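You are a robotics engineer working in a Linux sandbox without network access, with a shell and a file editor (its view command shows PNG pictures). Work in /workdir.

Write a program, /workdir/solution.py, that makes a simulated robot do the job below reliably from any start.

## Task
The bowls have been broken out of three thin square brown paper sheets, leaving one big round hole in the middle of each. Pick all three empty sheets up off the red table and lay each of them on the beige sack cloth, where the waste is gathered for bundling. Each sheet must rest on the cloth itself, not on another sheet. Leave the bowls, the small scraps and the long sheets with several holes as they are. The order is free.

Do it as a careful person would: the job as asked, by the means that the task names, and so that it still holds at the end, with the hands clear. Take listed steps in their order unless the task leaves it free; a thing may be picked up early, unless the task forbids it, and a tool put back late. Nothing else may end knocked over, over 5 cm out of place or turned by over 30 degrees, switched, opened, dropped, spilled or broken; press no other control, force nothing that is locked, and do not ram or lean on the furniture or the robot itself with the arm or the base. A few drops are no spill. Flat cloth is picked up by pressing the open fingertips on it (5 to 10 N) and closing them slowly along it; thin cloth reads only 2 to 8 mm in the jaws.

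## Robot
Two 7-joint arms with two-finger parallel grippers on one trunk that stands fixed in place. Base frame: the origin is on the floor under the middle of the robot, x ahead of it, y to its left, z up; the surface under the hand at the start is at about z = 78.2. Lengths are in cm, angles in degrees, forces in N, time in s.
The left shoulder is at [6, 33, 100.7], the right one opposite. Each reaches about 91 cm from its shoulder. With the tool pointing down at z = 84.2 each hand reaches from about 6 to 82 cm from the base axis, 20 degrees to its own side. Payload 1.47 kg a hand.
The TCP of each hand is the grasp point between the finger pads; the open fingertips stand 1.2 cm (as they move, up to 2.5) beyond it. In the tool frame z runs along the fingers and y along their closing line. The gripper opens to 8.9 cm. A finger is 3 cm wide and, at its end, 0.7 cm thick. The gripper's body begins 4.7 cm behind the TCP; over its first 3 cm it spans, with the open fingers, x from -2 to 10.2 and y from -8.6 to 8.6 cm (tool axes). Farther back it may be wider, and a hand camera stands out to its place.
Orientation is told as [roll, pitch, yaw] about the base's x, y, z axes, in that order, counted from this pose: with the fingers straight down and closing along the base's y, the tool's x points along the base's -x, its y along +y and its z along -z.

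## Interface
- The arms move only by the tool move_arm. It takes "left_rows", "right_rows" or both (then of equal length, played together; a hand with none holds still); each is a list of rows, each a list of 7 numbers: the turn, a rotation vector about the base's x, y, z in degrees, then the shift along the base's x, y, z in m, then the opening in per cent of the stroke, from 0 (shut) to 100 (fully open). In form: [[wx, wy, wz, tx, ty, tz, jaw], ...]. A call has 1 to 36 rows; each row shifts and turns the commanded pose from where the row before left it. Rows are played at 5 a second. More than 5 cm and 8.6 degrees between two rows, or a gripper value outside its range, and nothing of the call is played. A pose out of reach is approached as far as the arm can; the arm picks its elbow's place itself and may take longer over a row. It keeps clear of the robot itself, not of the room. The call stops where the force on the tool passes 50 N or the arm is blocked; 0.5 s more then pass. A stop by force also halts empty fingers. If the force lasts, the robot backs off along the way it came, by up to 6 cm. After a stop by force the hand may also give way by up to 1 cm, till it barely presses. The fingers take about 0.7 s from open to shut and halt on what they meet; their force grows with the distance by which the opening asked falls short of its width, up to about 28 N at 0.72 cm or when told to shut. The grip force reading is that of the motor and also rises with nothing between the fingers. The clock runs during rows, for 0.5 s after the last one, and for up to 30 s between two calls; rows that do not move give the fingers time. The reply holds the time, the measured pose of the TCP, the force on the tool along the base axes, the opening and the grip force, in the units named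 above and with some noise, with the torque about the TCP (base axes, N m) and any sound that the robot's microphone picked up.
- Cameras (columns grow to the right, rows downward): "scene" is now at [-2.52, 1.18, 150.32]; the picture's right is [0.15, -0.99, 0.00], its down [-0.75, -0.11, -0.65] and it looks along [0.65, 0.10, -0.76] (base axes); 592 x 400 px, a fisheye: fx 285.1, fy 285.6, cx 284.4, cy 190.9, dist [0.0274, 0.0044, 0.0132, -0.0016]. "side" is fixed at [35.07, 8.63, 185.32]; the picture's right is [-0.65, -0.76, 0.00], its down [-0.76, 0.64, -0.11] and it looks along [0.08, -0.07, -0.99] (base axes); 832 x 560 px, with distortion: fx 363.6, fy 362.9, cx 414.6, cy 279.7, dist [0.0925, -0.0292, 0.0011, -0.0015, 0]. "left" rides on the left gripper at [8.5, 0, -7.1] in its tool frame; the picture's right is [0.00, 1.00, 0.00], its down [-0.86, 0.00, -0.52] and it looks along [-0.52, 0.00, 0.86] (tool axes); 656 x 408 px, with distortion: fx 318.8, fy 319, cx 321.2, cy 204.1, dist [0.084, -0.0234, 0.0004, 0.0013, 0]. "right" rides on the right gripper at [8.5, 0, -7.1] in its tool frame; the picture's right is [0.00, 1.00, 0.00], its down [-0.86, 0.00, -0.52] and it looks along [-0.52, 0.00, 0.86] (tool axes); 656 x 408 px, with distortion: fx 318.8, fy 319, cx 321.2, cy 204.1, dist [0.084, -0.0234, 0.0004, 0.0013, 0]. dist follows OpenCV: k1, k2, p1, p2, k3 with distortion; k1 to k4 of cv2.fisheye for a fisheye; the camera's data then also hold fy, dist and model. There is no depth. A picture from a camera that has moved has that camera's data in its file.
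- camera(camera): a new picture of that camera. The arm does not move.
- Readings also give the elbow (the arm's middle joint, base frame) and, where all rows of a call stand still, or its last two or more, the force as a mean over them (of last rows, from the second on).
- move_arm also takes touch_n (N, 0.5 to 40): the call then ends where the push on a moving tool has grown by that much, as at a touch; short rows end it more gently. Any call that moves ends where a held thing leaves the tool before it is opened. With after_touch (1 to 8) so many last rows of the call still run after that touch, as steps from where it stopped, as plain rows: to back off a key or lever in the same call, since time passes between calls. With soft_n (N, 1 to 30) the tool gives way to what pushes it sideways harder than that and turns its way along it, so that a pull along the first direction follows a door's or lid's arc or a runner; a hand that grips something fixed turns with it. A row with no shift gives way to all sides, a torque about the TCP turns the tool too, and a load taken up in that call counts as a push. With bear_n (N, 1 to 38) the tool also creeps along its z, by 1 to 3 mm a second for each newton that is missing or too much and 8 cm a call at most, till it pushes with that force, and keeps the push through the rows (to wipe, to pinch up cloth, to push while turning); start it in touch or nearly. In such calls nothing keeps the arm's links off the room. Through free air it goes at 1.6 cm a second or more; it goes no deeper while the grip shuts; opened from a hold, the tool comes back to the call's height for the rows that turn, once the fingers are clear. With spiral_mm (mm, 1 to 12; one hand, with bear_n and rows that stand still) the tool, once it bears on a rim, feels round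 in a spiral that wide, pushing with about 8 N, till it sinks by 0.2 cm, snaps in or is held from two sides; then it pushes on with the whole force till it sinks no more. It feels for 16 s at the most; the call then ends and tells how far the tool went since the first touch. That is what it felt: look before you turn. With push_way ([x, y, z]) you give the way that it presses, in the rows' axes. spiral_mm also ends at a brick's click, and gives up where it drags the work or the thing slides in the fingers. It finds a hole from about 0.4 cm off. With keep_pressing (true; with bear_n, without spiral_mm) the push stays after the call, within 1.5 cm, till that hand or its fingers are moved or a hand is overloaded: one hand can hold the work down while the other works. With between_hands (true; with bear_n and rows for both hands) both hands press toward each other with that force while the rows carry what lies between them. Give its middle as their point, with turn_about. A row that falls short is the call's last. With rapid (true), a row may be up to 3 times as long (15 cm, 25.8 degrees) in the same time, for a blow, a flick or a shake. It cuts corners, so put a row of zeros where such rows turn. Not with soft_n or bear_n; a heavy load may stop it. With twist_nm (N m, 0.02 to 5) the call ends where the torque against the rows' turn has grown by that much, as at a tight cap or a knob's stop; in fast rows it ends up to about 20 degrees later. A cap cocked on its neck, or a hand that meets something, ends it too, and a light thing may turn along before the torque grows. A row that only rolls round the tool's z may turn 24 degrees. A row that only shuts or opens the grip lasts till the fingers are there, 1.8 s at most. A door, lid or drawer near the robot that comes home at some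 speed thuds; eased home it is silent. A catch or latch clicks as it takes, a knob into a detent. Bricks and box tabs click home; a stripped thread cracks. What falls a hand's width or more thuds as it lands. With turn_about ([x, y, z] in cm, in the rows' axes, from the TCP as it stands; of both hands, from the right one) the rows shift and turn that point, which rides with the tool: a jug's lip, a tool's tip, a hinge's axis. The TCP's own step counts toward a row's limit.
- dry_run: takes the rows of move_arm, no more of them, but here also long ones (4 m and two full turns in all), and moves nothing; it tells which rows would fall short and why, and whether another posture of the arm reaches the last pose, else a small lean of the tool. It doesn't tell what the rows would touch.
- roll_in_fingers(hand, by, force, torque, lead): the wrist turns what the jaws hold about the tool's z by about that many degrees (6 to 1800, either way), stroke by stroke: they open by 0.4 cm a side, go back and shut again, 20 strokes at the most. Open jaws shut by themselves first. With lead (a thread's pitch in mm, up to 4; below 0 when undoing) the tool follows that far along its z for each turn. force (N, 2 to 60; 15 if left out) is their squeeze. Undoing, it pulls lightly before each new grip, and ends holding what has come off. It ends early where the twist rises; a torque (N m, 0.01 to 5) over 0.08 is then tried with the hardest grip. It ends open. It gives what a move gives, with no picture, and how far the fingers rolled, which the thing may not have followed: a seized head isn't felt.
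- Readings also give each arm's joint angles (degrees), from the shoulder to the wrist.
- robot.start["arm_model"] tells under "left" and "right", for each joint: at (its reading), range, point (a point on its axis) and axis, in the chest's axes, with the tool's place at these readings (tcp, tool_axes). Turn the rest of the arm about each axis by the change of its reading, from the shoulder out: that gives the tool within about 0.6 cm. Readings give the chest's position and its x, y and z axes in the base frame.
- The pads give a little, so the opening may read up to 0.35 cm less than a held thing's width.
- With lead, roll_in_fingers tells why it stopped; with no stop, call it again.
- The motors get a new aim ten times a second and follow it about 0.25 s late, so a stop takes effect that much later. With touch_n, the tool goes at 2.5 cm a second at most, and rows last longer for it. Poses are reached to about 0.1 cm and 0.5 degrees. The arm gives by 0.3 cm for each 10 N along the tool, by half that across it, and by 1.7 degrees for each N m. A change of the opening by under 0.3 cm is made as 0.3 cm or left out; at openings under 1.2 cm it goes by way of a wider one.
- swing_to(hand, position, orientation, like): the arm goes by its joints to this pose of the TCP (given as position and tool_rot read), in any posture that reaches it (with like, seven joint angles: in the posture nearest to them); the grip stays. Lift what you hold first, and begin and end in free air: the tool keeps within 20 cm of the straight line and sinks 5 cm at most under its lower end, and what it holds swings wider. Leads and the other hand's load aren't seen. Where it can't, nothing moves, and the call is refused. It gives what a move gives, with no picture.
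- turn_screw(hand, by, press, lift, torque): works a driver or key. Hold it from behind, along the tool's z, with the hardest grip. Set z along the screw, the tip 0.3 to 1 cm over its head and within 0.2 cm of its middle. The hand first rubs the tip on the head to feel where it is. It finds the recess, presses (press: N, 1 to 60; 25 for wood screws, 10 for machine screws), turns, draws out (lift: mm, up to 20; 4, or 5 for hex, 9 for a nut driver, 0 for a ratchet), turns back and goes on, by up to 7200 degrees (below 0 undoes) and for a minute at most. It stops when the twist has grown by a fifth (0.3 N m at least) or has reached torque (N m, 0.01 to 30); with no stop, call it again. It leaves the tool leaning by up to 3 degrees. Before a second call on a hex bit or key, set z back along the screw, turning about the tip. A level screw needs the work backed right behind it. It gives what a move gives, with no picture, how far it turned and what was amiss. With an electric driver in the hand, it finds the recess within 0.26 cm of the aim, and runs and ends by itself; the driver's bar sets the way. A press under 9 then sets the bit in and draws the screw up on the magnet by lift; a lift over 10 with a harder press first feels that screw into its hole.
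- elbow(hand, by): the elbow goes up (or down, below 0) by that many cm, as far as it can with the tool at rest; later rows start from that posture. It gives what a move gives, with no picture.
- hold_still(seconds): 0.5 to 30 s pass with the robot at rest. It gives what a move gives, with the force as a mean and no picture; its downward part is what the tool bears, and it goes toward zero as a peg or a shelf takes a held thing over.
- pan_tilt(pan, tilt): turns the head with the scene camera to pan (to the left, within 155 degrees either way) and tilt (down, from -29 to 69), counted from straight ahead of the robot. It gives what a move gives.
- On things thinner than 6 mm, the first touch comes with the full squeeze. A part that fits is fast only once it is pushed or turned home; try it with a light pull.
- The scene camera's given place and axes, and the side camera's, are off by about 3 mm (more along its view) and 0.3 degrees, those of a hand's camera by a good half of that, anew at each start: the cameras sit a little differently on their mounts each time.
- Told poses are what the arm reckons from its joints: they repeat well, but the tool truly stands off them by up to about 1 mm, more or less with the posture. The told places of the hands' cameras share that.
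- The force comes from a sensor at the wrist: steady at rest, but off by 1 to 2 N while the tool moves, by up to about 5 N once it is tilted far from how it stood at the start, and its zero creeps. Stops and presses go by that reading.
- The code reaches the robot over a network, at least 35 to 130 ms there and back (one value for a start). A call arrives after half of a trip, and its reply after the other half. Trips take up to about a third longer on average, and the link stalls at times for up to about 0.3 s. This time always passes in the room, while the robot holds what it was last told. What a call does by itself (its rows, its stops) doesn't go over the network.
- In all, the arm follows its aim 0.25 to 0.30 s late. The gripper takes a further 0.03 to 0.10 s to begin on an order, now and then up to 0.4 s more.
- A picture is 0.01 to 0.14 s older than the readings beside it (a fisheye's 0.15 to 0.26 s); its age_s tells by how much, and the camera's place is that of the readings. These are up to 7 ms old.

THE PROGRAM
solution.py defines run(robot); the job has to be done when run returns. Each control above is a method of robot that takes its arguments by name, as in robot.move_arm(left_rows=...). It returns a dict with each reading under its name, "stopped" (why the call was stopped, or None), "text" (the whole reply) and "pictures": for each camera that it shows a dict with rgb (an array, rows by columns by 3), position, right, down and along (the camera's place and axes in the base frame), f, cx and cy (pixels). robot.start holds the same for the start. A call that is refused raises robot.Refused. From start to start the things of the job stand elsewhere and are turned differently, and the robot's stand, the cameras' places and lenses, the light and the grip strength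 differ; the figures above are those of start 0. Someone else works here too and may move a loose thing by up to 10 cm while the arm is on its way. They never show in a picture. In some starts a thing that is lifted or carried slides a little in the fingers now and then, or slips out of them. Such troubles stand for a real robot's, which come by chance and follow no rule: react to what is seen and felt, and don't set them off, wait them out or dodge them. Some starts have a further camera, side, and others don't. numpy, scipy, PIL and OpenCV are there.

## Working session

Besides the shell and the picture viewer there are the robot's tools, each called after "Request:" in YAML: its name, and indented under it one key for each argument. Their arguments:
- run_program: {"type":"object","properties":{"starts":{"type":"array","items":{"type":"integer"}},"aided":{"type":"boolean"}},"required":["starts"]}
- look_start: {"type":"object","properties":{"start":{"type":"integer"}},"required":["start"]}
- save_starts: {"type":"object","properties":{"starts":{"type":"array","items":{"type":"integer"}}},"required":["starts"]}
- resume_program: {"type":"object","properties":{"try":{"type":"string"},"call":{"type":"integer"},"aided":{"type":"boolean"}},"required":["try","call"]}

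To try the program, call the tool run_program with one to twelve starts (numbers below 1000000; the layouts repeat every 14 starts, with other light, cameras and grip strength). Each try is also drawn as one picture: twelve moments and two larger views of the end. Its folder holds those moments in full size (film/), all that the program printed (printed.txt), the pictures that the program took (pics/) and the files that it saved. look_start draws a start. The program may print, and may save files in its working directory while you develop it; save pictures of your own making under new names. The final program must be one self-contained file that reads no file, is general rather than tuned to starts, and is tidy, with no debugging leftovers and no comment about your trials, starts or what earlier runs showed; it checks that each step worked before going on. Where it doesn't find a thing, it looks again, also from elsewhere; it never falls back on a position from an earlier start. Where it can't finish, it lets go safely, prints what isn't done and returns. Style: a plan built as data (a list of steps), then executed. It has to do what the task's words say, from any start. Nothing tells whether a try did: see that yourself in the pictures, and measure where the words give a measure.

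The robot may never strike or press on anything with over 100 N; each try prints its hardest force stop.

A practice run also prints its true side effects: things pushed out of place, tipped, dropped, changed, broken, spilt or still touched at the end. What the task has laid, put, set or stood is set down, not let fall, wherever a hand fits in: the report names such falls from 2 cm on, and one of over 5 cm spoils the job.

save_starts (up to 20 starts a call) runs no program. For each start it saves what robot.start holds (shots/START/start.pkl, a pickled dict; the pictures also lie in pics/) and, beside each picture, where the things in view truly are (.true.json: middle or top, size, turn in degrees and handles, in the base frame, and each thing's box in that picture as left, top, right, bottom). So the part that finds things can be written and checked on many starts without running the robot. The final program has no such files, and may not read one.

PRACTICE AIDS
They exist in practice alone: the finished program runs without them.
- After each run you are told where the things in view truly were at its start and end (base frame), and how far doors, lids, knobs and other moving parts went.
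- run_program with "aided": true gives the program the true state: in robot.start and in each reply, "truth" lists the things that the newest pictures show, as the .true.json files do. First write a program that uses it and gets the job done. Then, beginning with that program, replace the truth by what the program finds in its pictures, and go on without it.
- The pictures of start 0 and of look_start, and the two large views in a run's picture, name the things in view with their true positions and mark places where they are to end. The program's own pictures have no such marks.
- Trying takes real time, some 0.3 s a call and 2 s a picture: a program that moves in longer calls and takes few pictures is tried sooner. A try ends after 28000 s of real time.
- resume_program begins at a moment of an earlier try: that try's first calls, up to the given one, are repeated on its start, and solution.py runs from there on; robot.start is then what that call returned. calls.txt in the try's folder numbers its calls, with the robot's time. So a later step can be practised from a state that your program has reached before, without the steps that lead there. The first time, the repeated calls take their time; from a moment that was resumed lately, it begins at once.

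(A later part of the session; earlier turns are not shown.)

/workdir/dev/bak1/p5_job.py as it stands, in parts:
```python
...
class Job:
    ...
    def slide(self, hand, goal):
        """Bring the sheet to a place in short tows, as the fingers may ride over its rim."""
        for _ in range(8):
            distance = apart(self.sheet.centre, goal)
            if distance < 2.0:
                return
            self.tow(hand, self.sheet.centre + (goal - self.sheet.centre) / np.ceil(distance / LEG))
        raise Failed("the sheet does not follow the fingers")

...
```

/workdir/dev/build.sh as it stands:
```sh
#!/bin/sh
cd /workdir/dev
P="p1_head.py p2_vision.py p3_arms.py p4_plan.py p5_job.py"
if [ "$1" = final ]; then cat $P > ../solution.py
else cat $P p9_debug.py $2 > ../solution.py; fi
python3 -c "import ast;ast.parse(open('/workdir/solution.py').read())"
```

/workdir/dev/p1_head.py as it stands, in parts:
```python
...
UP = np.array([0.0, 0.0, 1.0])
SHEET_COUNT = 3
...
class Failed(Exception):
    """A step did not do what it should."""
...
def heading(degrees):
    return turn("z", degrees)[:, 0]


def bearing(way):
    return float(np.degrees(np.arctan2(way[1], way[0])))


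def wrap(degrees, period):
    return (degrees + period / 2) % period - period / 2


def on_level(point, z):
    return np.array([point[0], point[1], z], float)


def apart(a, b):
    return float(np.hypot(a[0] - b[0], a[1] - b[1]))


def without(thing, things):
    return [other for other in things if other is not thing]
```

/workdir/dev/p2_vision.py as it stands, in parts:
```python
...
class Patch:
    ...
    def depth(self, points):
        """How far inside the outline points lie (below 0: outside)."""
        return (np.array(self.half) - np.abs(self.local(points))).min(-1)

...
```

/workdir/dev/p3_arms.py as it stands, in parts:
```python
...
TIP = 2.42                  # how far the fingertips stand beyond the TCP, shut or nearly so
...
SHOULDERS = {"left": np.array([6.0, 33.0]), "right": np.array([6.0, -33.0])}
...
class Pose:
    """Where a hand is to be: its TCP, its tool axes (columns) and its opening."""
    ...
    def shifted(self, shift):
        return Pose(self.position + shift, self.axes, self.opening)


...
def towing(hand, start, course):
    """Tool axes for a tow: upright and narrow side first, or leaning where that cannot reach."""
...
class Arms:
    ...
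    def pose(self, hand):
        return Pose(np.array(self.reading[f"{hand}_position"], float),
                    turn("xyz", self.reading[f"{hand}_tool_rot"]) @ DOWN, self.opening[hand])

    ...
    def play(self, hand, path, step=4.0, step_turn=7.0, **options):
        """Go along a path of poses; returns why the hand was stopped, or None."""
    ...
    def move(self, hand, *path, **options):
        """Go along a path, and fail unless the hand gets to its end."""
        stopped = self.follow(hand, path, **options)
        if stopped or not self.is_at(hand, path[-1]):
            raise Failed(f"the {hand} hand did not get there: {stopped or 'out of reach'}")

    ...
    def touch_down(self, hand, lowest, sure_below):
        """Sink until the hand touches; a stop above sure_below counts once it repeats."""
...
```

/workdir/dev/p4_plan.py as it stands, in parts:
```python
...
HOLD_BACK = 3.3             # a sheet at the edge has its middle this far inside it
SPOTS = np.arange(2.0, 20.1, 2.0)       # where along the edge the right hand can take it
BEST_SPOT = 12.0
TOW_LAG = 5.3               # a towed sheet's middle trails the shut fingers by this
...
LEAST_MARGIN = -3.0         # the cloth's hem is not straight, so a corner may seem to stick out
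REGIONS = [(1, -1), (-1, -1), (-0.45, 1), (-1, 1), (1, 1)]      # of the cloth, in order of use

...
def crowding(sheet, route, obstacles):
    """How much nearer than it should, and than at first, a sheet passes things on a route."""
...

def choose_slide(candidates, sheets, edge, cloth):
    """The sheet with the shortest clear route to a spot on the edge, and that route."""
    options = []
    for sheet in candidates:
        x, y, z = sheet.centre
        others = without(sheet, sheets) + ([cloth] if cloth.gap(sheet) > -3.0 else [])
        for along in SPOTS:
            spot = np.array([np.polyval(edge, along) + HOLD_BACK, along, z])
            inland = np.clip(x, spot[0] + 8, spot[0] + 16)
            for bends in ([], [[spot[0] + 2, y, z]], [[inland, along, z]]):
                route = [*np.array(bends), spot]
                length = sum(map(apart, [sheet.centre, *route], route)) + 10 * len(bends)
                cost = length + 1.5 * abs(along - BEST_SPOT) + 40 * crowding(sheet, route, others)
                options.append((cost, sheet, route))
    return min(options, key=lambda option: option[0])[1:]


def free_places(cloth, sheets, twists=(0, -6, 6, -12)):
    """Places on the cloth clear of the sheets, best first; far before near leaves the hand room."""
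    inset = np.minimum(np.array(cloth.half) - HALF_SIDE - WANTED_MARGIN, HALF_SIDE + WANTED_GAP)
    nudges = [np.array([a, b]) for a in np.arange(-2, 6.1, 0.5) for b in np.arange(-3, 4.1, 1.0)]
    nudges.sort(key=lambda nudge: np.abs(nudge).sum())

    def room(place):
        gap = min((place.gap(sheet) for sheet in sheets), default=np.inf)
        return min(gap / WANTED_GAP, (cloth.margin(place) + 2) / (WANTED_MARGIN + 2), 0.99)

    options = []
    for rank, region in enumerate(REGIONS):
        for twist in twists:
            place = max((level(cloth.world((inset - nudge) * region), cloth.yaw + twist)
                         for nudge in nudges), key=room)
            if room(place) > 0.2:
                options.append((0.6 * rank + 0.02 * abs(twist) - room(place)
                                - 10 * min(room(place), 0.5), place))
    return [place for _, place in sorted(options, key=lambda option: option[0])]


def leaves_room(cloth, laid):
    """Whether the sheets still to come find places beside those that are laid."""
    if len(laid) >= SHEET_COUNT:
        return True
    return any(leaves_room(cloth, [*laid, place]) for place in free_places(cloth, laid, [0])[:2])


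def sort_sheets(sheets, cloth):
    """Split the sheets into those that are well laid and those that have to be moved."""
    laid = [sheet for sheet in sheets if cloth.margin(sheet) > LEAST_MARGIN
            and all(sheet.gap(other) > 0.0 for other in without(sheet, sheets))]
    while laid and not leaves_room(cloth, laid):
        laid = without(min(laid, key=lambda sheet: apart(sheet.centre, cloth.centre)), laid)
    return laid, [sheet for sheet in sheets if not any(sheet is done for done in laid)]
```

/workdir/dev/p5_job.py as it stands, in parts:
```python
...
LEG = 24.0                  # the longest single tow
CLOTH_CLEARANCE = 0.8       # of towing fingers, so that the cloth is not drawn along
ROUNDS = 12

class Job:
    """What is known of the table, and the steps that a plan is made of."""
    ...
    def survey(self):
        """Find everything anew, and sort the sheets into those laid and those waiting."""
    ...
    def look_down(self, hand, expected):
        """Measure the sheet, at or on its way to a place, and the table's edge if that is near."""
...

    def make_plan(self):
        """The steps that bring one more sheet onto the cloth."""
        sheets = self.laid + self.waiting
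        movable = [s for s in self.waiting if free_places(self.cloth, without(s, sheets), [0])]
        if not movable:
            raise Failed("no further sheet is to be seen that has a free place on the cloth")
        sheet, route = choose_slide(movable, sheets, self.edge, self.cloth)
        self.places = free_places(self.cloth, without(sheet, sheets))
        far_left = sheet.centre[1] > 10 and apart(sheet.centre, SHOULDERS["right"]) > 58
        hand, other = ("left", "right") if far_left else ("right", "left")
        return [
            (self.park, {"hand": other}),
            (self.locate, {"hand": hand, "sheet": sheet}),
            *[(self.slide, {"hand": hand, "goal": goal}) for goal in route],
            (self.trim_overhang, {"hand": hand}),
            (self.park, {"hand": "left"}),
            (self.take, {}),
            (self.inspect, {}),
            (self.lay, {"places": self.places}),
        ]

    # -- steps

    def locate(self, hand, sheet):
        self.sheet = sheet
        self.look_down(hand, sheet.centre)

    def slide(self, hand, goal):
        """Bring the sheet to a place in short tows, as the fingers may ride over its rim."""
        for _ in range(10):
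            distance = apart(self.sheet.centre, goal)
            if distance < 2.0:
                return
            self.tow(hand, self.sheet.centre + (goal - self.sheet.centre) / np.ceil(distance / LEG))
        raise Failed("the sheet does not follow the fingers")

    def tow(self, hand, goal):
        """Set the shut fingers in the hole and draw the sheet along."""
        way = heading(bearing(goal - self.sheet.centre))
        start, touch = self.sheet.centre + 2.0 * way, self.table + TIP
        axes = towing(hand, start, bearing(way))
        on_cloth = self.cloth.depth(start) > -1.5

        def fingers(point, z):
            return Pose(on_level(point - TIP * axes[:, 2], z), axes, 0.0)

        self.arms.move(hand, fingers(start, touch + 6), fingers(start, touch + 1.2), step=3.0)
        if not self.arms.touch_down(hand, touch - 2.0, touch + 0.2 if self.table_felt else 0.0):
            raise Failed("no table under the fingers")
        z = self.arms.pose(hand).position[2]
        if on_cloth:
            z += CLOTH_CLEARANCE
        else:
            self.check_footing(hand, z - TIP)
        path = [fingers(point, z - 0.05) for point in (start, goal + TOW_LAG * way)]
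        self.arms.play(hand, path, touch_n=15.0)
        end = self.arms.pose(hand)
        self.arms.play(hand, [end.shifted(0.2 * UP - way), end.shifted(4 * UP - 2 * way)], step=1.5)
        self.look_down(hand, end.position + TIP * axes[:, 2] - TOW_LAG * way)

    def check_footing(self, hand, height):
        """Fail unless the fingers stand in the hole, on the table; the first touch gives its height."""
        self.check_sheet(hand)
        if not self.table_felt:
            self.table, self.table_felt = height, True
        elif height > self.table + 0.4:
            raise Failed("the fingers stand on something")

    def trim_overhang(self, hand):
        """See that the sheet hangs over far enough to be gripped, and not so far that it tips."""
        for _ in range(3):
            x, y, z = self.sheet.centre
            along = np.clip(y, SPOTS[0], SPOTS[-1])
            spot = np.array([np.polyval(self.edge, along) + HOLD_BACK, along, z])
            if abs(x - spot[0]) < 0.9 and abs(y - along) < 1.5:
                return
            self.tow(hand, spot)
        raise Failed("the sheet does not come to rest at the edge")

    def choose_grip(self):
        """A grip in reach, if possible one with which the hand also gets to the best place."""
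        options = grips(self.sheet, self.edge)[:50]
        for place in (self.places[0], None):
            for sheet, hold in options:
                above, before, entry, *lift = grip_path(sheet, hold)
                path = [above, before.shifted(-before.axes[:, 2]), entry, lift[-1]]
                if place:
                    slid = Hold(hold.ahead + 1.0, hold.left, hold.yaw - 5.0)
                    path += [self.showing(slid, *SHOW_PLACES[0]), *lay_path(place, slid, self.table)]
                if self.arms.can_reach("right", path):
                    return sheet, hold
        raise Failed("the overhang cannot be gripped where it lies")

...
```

Request:
resume_program:
  try: "023_start6"
  call: 100
  aided: true

```text
start 6: the program ran to its end; ended at 201 s after 7 calls; force stops 0; side effects: none; picture: runs/025_start6/film.png
truly, at the start (base frame, cm): pressed paper sheet middle [39.3, 20.0, 78.5], turned -90.0 degrees; sack cloth middle [80.7, -25.9, 79.0], its own corners [[69.3, 5.0, 78.3], [54.2, -39.8, 78.5], [91.3, -57.5, 79.4], [107.5, -9.9, 78.8]], 94% lying open; pressed paper sheet middle [37.8, -4.3, 78.4], turned 171.0 degrees; pressed paper sheet middle [39.2, -41.3, 78.5], turned 170.0 degrees; paper offcut middle [61.3, 21.8, 78.7], turned -89.0 degrees; paper offcut middle [64.6, 19.4, 78.5], turned -86.0 degrees; paper offcut middle [60.2, 27.3, 78.5], turned -90.0 degrees; paper offcut middle [65.1, 23.7, 78.7], turned -90.0 degrees; long paper trimming middle [63.6, 26.0, 79.2], its own corners [[56.8, 31.6, 79.0], [60.0, 27.0, 79.6], [71.0, 21.0, 78.5], [57.9, 32.5, 78.9]], 100% lying open; paper offcut middle [62.4, 28.0, 78.7], turned -90.0 degrees; paper offcut middle [63.4, 27.4, 78.9], turned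 -89.0 degrees; paper offcut middle [62.0, 31.6, 80.9], turned -99.0 degrees; paper offcut middle [70.4, 26.3, 80.6], turned -90.0 degrees; paper offcut middle [61.6, 32.9, 78.4], turned -90.0 degrees
truly, at the end (base frame, cm): pressed paper sheet middle [35.4, 5.4, 78.5], turned -94.0 degrees; sack cloth middle [80.6, -25.9, 78.9], its own corners [[69.3, 5.0, 78.3], [54.2, -40.0, 78.5], [91.3, -57.5, 79.1], [107.5, -9.9, 78.8]], 94% lying open; pressed paper sheet middle [86.4, -41.7, 80.2], turned 164.0 degrees; pressed paper sheet middle [39.2, -41.3, 78.5], turned 170.0 degrees; paper offcut middle [61.3, 21.8, 78.7], turned -89.0 degrees; paper offcut middle [64.6, 19.4, 78.5], turned -86.0 degrees; paper offcut middle [60.2, 27.3, 78.5], turned -90.0 degrees; paper offcut middle [65.1, 23.7, 78.7], turned -90.0 degrees; long paper trimming middle [63.6, 26.0, 79.2], its own corners [[56.8, 31.6, 79.0], [60.0, 27.0, 79.6], [71.0, 21.0, 78.5], [57.9, 32.5, 78.9]], 100% lying open; paper offcut middle [62.4, 28.0, 78.7], turned -90.0 degrees; paper offcut middle [63.4, 27.4, 78.9], turned -89.0 degrees; paper offcut middle [62.0, 31.6, 80.9], turned -99.0 degrees; paper offcut middle [61.6, 32.9, 78.4], turned -90.0 degrees; kitchen scale tare button middle [34.4, 68.5, 80.1], slid to -0.0 (shut 0.0, open 0.2); paper offcut middle [70.4, 26.3, 80.6], turned -90.0 degrees; foil paper bowl middle [70.9, 36.2, 79.9], turned -60.0 degrees
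truly, parts that move: kitchen scale tare button slides from 0 (shut) to 2 (open) mm: -0 at the start, -0 to -0 on the way, -0 at the end
      . 188.1 r [50.63, 7.39, 81.85] [-0.2, 0.0, -48.2] F[0.0, 0.2, -0.1] w0.0 q[59, 37, -21, 93, 16, 53, -99]  ['[43.2, 0.7, 78.5] -92.0 0']
      . 189.8 r [50.68, 7.43, 80.91] [-0.1, 0.1, -48.2] F[0.4, 0.6, 0.3] w0.0 q[59, 38, -20, 94, 16, 52, -99] touch ['[43.3, 0.7, 79.1] -92.0 4']
      . 192.2 r [46.66, 7.36, 80.91] [0.0, 0.0, -47.8] F[1.7, -0.7, 3.1] w0.0 q[62, 32, -20, 102, 14, 48, -97]  ['[40.0, 0.7, 79.1] -93.0 4']
      . 195.1 r [46.52, 12.48, 80.91] [0.0, 0.0, -48.2] F[0.6, -1.2, 2.9] w0.0 q[63, 38, -18, 92, 14, 52, -92]  ['[39.9, 5.5, 79.1] -94.0 4']
      . 197.5 r [42.87, 12.49, 80.91] [0.3, 0.0, -48.3] F[1.9, 0.0, 4.9] w0.0 q[68, 34, -20, 99, 14, 49, -90]  ['[37.4, 5.4, 78.7] -94.0 2']
      . 199.6 r [39.61, 12.46, 80.85] [0.0, -0.1, -47.8] F[1.9, -0.2, 6.1] w0.0 q[70, 31, -19, 104, 13, 47, -87]  ['[35.5, 5.4, 78.5] -94.0 0']
      . 201.0 r [39.49, 12.34, 83.52] [-0.4, 0.0, -47.8] F[-0.4, 0.1, -0.5] w0.0 q[70, 28, -19, 104, 12, 51, -86]  ['[35.4, 5.4, 78.5] -94.0 0']
```

```bash
cd /workdir; awk '/^1199.8 survey/{p=1} /^1342.8 survey/{exit} p' runs/023_start5/printed.txt | grep -E "look_down|TRUTH|w0.0 .*\['|Looking" | awk '!s[$0]++' | sed -E 's/q\[[^]]*\]//; s/ dry=.*//' | cut -c1-170 | tail -28; grep -h TRUTH runs/023_start5/printed.txt | sed -n '14,17p' | cut -c1-200
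```

```text
      . 1206.5 r [54.56, -20.66, 80.82] [-0.1, 0.0, -39.9] F[1.0, -0.7, -0.7] w0.0  touch ['[55.9, -21.5, 79.6] -129.0 7']
      TRUTH right [((36.8, -33.9, 78.5), 168.0, 0), ((55.9, -21.6, 79.7), -129.0, 7), ((75.5, -11.7, 80.1), 159.0, 3)] [[75.5, -26.0, 78.8]]
1222.0 look_down [] ->  P(56.0,-21.8,79.7 y-39 t0) edge 24.38 table 78.23
      . 1224.3 r [54.45, -20.58, 81.83] [0.0, 0.0, -40.1] F[0.5, -0.3, -1.1] w0.0   ['[55.9, -21.6, 79.7] -129.0 7']
      . 1226.1 r [54.43, -20.53, 80.63] [0.0, 0.0, -40.0] F[0.8, -0.3, -1.0] w0.0  touch ['[55.9, -21.5, 79.6] -129.0 7']
      TRUTH right [((36.8, -33.9, 78.5), 168.0, 0), ((55.9, -21.6, 79.7), -129.0, 8), ((75.5, -11.7, 80.1), 159.0, 3)] [[75.5, -26.0, 78.8]]
1241.6 look_down [] ->  P(56.0,-21.9,79.7 y-39 t0) edge 24.38 table 78.23
      . 1243.9 r [54.42, -20.65, 81.9] [0.1, 0.2, -40.1] F[0.6, -0.2, -0.8] w0.0   ['[55.9, -21.6, 79.7] -129.0 8']
      . 1245.7 r [54.4, -20.56, 80.66] [0.0, 0.2, -40.1] F[1.0, 0.0, -0.6] w0.0  touch ['[55.9, -21.6, 79.7] -129.0 7']
1261.6 look_down [] ->  P(56.0,-21.8,79.7 y-39 t0) edge 24.38 table 78.23
      . 1264.1 r [54.37, -20.56, 81.75] [-0.1, -0.1, -40.2] F[0.5, -0.6, -1.6] w0.0   ['[55.9, -21.6, 79.7] -129.0 8']
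      . 1265.8 r [54.43, -20.54, 80.73] [-0.1, -0.2, -40.1] F[0.7, -0.5, -1.3] w0.0  touch ['[55.9, -21.5, 79.7] -129.0 7']
      TRUTH right [((36.8, -33.9, 78.5), 168.0, 0), ((55.9, -21.5, 79.7), -129.0, 7), ((75.5, -11.7, 80.1), 159.0, 3)] [[75.5, -26.0, 78.8]]
1281.6 look_down [] ->  P(56.0,-21.8,79.7 y-39 t0) edge 24.38 table 78.23
      . 1284.1 r [54.31, -20.5, 81.82] [0.1, 0.2, -40.3] F[0.8, 0.0, -1.5] w0.0   ['[55.9, -21.5, 79.7] -129.0 7']
      . 1285.9 r [54.39, -20.45, 80.66] [0.1, 0.2, -40.3] F[0.9, -0.6, -0.6] w0.0  touch ['[55.9, -21.5, 79.7] -129.0 7']
      . 1295.5 r [37.71, -6.44, 80.65] [0.2, 0.0, -39.7] F[1.4, -1.3, 2.1] w0.0   ['[41.7, -9.5, 78.5] -134.0 0']
      . 1296.8 r [39.27, -7.8, 84.62] [0.3, 0.0, -39.8] F[1.0, -0.1, -0.9] w0.0   ['[41.8, -9.5, 78.5] -134.0 0']
      TRUTH right [((36.8, -33.9, 78.5), 168.0, 0), ((41.8, -9.5, 78.5), -134.0, 0), ((75.5, -11.7, 80.1), 159.0, 3)] [[75.5, -26.0, 78.8]]
1299.5 look_down [] ->  P(41.6,-9.7,78.5 y-43 t0) edge 24.38 table 78.23
      . 1301.8 r [40.05, -8.34, 81.88] [0.2, 0.0, -40.2] F[0.7, -0.1, -1.1] w0.0   ['[41.8, -9.5, 78.5] -134.0 0']
      . 1303.6 r [39.97, -8.39, 80.65] [0.3, 0.0, -40.1] F[0.7, 0.3, -0.9] w0.0  touch ['[41.8, -9.5, 78.5] -134.0 0']
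      . 1313.0 r [24.25, 4.84, 80.66] [0.0, 0.1, -40.1] F[0.5, 0.1, -0.3] w0.0  touch ['[26.3, 1.0, 80.1] -130.0 35']
      . 1314.4 r [25.91, 3.58, 84.6] [0.1, 0.2, -40.1] F[0.8, -0.1, -1.3] w0.0   ['[26.1, 1.0, 80.1] -129.0 37']
      TRUTH right [((25.7, 1.0, 80.0), -129.0, 40), ((36.8, -33.9, 78.5), 168.0, 0), ((75.5, -11.7, 80.1), 159.0, 3)] [[75.5, -26.0, 78.8]]
1317.3 look_down [] ->  P(28.0,0.8,78.5 y35 t0) edge 24.40 table 78.23
      TRUTH right [((23.7, -2.8, 4.0), 10.0, 163), ((36.8, -33.9, 78.5), 168.0, 0), ((75.5, -11.7, 80.1), 159.0, 3)] [[75.5, -26.0, 78.8]]
Looking again: the sheet has moved
      TRUTH right [((36.8, -33.9, 78.5), 168.0, 0), ((57.0, -22.1, 79.8), -128.0, 8), ((75.4, -11.7, 80.1), 159.0, 3)] [[75.5, -26.0, 78.8]]
      TRUTH right [((36.8, -33.9, 78.5), 168.0, 0), ((56.9, -22.1, 79.7), -128.0, 8), ((75.4, -11.7, 80.1), 159.0, 3)] [[75.5, -26.0, 78.8]]
      TRUTH right [((36.8, -33.9, 78.5), 168.0, 0), ((56.9, -22.0, 79.7), -128.0, 8), ((75.4, -11.7, 80.1), 159.0, 3)] [[75.5, -26.0, 78.8]]
      TRUTH right [((36.8, -33.9, 78.5), 168.0, 0), ((56.8, -22.0, 79.7), -128.0, 8), ((75.4, -11.7, 80.2), 159.0, 3)] [[75.5, -26.0, 78.8]]
```

```bash
cd /workdir/dev; python3 - <<'E'
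def sub(f,a,b):
    s=open(f).read()
    assert s.count(a)==1,(f,a,s.count(a))
    open(f,'w').write(s.replace(a,b))
def between(f,a,b,new):
    s=open(f).read(); i=s.index(a); j=s.index(b,i) if b else len(s)
    open(f,'w').write(s[:i]+new+s[j:])
f='p4_plan.py'
sub(f,'''SPOTS = np''','''STAGING = 8.0               # slanting tows end this far inside: at the edge they flick it off
SPOTS = np''')
sub(f,'(-0.45, 1), (-1, 1), (1, 1)]','(-0.45, 1), (1, 1), (-1, 1)]')
between(f,'def choose_slide','def free_places','''def choose_slide(candidates, sheets, edge, cloth):
    """The sheet with the shortest clear route to just before a spot on the edge, and that route."""
    options = []
    for sheet in candidates:
        x, y, z = sheet.centre
        obstacles = [cloth, *without(sheet, sheets)]
        for along in SPOTS:
            front = np.polyval(edge, along)
            spot, stage = (np.array([front + inside, along, z]) for inside in (HOLD_BACK, STAGING))
            routes = [[stage], [np.array([stage[0], y, z]), stage],
                      [np.array([min(max(x, stage[0]), front + 19), along, z]), stage]]
            if abs(y - along) <= 1.0 and x < stage[0]:
                routes = [[]]
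            for route in routes:
                length = sum(map(apart, [sheet.centre, *route], [*route, spot])) + 10 * len(route)
                cost = length + 1.5 * abs(along - BEST_SPOT)
                options.append((cost + 40 * crowding(sheet, [*route, spot], obstacles), sheet, route))
    return min(options, key=lambda option: option[0])[1:]


''')
sub(f,'def free_places(cloth, sheets, twists=(0, -6, 6, -12)):','def free_places(cloth, sheets, twists):')
between(f,'def leaves_room','def sort_sheets','''def leaves_room(cloth, laid):
    """Whether the sheets still to come find places beside those that are laid."""
    return len(laid) >= SHEET_COUNT or any(leaves_room(cloth, [*laid, place])
                                           for place in free_places(cloth, laid, [0]))


''')
f='p5_job.py'
sub(f,'''CLOTH_CLEARANCE = 0.8       # of towing fingers, so that the cloth is not drawn along
''','''CLEARANCES = (0.8, 0.8, 0.5, 0.3)           # of fingers over the cloth, so as not to drag it
TWISTS = (0, -6, 6, -12)    # of a laid sheet against the cloth, where the wrist needs it
''')
between(f,'    def make_plan','    # -- steps','''    def places_for(self, sheet, twists):
        others = without(sheet, self.laid + self.waiting)
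        return [place for place in free_places(self.cloth, others, twists)
                if leaves_room(self.cloth, [*self.laid, place])]

    def make_plan(self):
        """The steps that bring one more sheet to a place of its own on the cloth."""
        astray = [sheet for sheet in self.waiting if self.cloth.depth(sheet.centre) > -2.5]
        if astray:
            return self.plan_shift(astray)
        if not self.waiting:
            raise Failed("a sheet is not to be seen")
        sheet, route = choose_slide(self.waiting, self.laid + self.waiting, self.edge, self.cloth)
        self.places = self.places_for(sheet, TWISTS)
        if not self.places:
            raise Failed("no free place on the cloth")
        far_left = sheet.centre[1] > 10 and apart(sheet.centre, SHOULDERS["right"]) > 58
        hand, other = ("left", "right") if far_left else ("right", "left")
        return [
            (self.park, {"hand": other}),
            (self.locate, {"hand": hand, "sheet": sheet}),
            *[(self.slide, {"hand": hand, "goal": goal}) for goal in route],
            (self.hang_over, {"hand": hand}),
            (self.park, {"hand": "left"}),
            (self.take, {}),
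            (self.inspect, {}),
            (self.lay, {"places": self.places}),
        ]

    def plan_shift(self, astray):
        """The steps for a sheet that came down over the hem, on another or in the way."""
        options = []
        for sheet in astray:
            others = without(sheet, self.laid + self.waiting)
            for place in self.places_for(sheet, [wrap(sheet.yaw - self.cloth.yaw, 90)]):
                cost = apart(sheet.centre, place.centre) + 40 * crowding(sheet, [place.centre], others)
                options.append((cost, sheet, place))
        if not options:
            raise Failed("no free place on the cloth")
        _, sheet, place = min(options, key=lambda option: option[0])
        return [
            (self.locate, {"hand": "right", "sheet": sheet}),
            (self.shift, {"goal": place.centre}),
        ]

''')
sub(f,'for _ in range(10):\n            distance','for _ in range(8):\n            distance')
between(f,'    def tow(','    def check_footing','''    def shift(self, goal):
        """Bring the sheet to a place on the cloth, with the fingers as high as will catch it."""
        for clearance in CLEARANCES:
            self.tow("right", goal, clearance)
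            if apart(self.sheet.centre, goal) < 1.5:
                return
        raise Failed("the sheet does not follow the fingers")

    def tow(self, hand, goal, clearance=0.0):
        """Set the shut fingers in the hole and draw the sheet along."""
        way = heading(bearing(goal - self.sheet.centre))
        start, touch = self.sheet.centre + 2.0 * way, self.table + TIP
        axes = towing(hand, start, bearing(way))

        def fingers(point, z):
            return Pose(on_level(point - TIP * axes[:, 2], z), axes, 0.0)

        self.arms.move(hand, fingers(start, touch + 6), fingers(start, touch + 1.2), step=3.0)
        if not self.arms.touch_down(hand, touch - 2.0, touch + 0.2 if self.table_felt else 0.0):
            raise Failed("no table under the fingers")
        z = self.arms.pose(hand).position[2]
        if not clearance:
            self.check_footing(hand, z - TIP)
        path = [fingers(point, z + clearance - 0.05) for point in (start, goal + TOW_LAG * way)]
        self.arms.play(hand, path, touch_n=15.0)
        end = self.arms.pose(hand)
        self.arms.play(hand, [end.shifted(0.2 * UP - way), end.shifted(4 * UP - 2 * way)], step=1.5)
        self.look_down(hand, end.position + TIP * axes[:, 2] - TOW_LAG * way)

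''')
between(f,'    def trim_overhang','    def choose_grip','''    def hang_over(self, hand):
        """Draw the sheet square to the edge, far enough to be gripped and not so far as to tip."""
        for _ in range(5):
            x, y, z = self.sheet.centre
            spot = np.array([np.polyval(self.edge, y) + HOLD_BACK, y, z])
            if abs(x - spot[0]) < 0.9:
                return
            self.tow(hand, spot)
        raise Failed("the sheet does not come to rest at the edge")

''')
E
cat > e15.py <<'E'


def run(robot):
    job=Job(robot); job.survey(); plan=job.make_plan()
    for step,a in plan:
        if step.__name__=='hang_over': break
        step(**a)
    hand=plan[1][1]['hand']; rng=np.random.default_rng(1)
    y0=job.sheet.centre[1]
    for i in range(14):
        print('      CYCLE'); job.hang_over(hand); print('      BACK')
        job.tow(hand,np.array([np.polyval(job.edge,y0)+STAGING+rng.uniform(-1,1.5),y0+rng.uniform(-1.5,1.5),78.45]))
E
./build.sh debug e15.py
cat > edge_stats.py <<'E'
import re,glob,sys,numpy as np
for f in sorted(glob.glob(f'/workdir/runs/{sys.argv[1]}*/printed.txt')):
    L=open(f).read().split('\n'); edge=None; out=[]
    for i,l in enumerate(L):
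        m=re.search(r'look_down.* edge ([\d.]+)',l)
        if m: edge=float(m.group(1))
        if ' touch ' in l and l.startswith('      . ') and 'w0.0' in l:
            nx=[x for x in L[i+1:i+6] if x.startswith('      . ')]
            if len(nx)<2 or ' touch ' in nx[0]: continue
            g=lambda s:np.array(eval(re.search(r'[lr] (\[[^]]*\])',s).group(1)))
            try: a,b=g(l),g(nx[0])
            except Exception: continue
            if edge and b[0]-edge<1.5:
                t=[re.search(r"\['(\[[^]]*\]) (\S+) (\d+)",n) for n in nx[:2]]
                out.append(' '.join(f"{eval(k.group(1))[0]-edge:.1f}"+(f"/{k.group(3)}°" if k.group(3)!='0' else '') for k in t if k))
    print(f.split('/')[-2],' | '.join(out))
E
```

```text
(no output)
```

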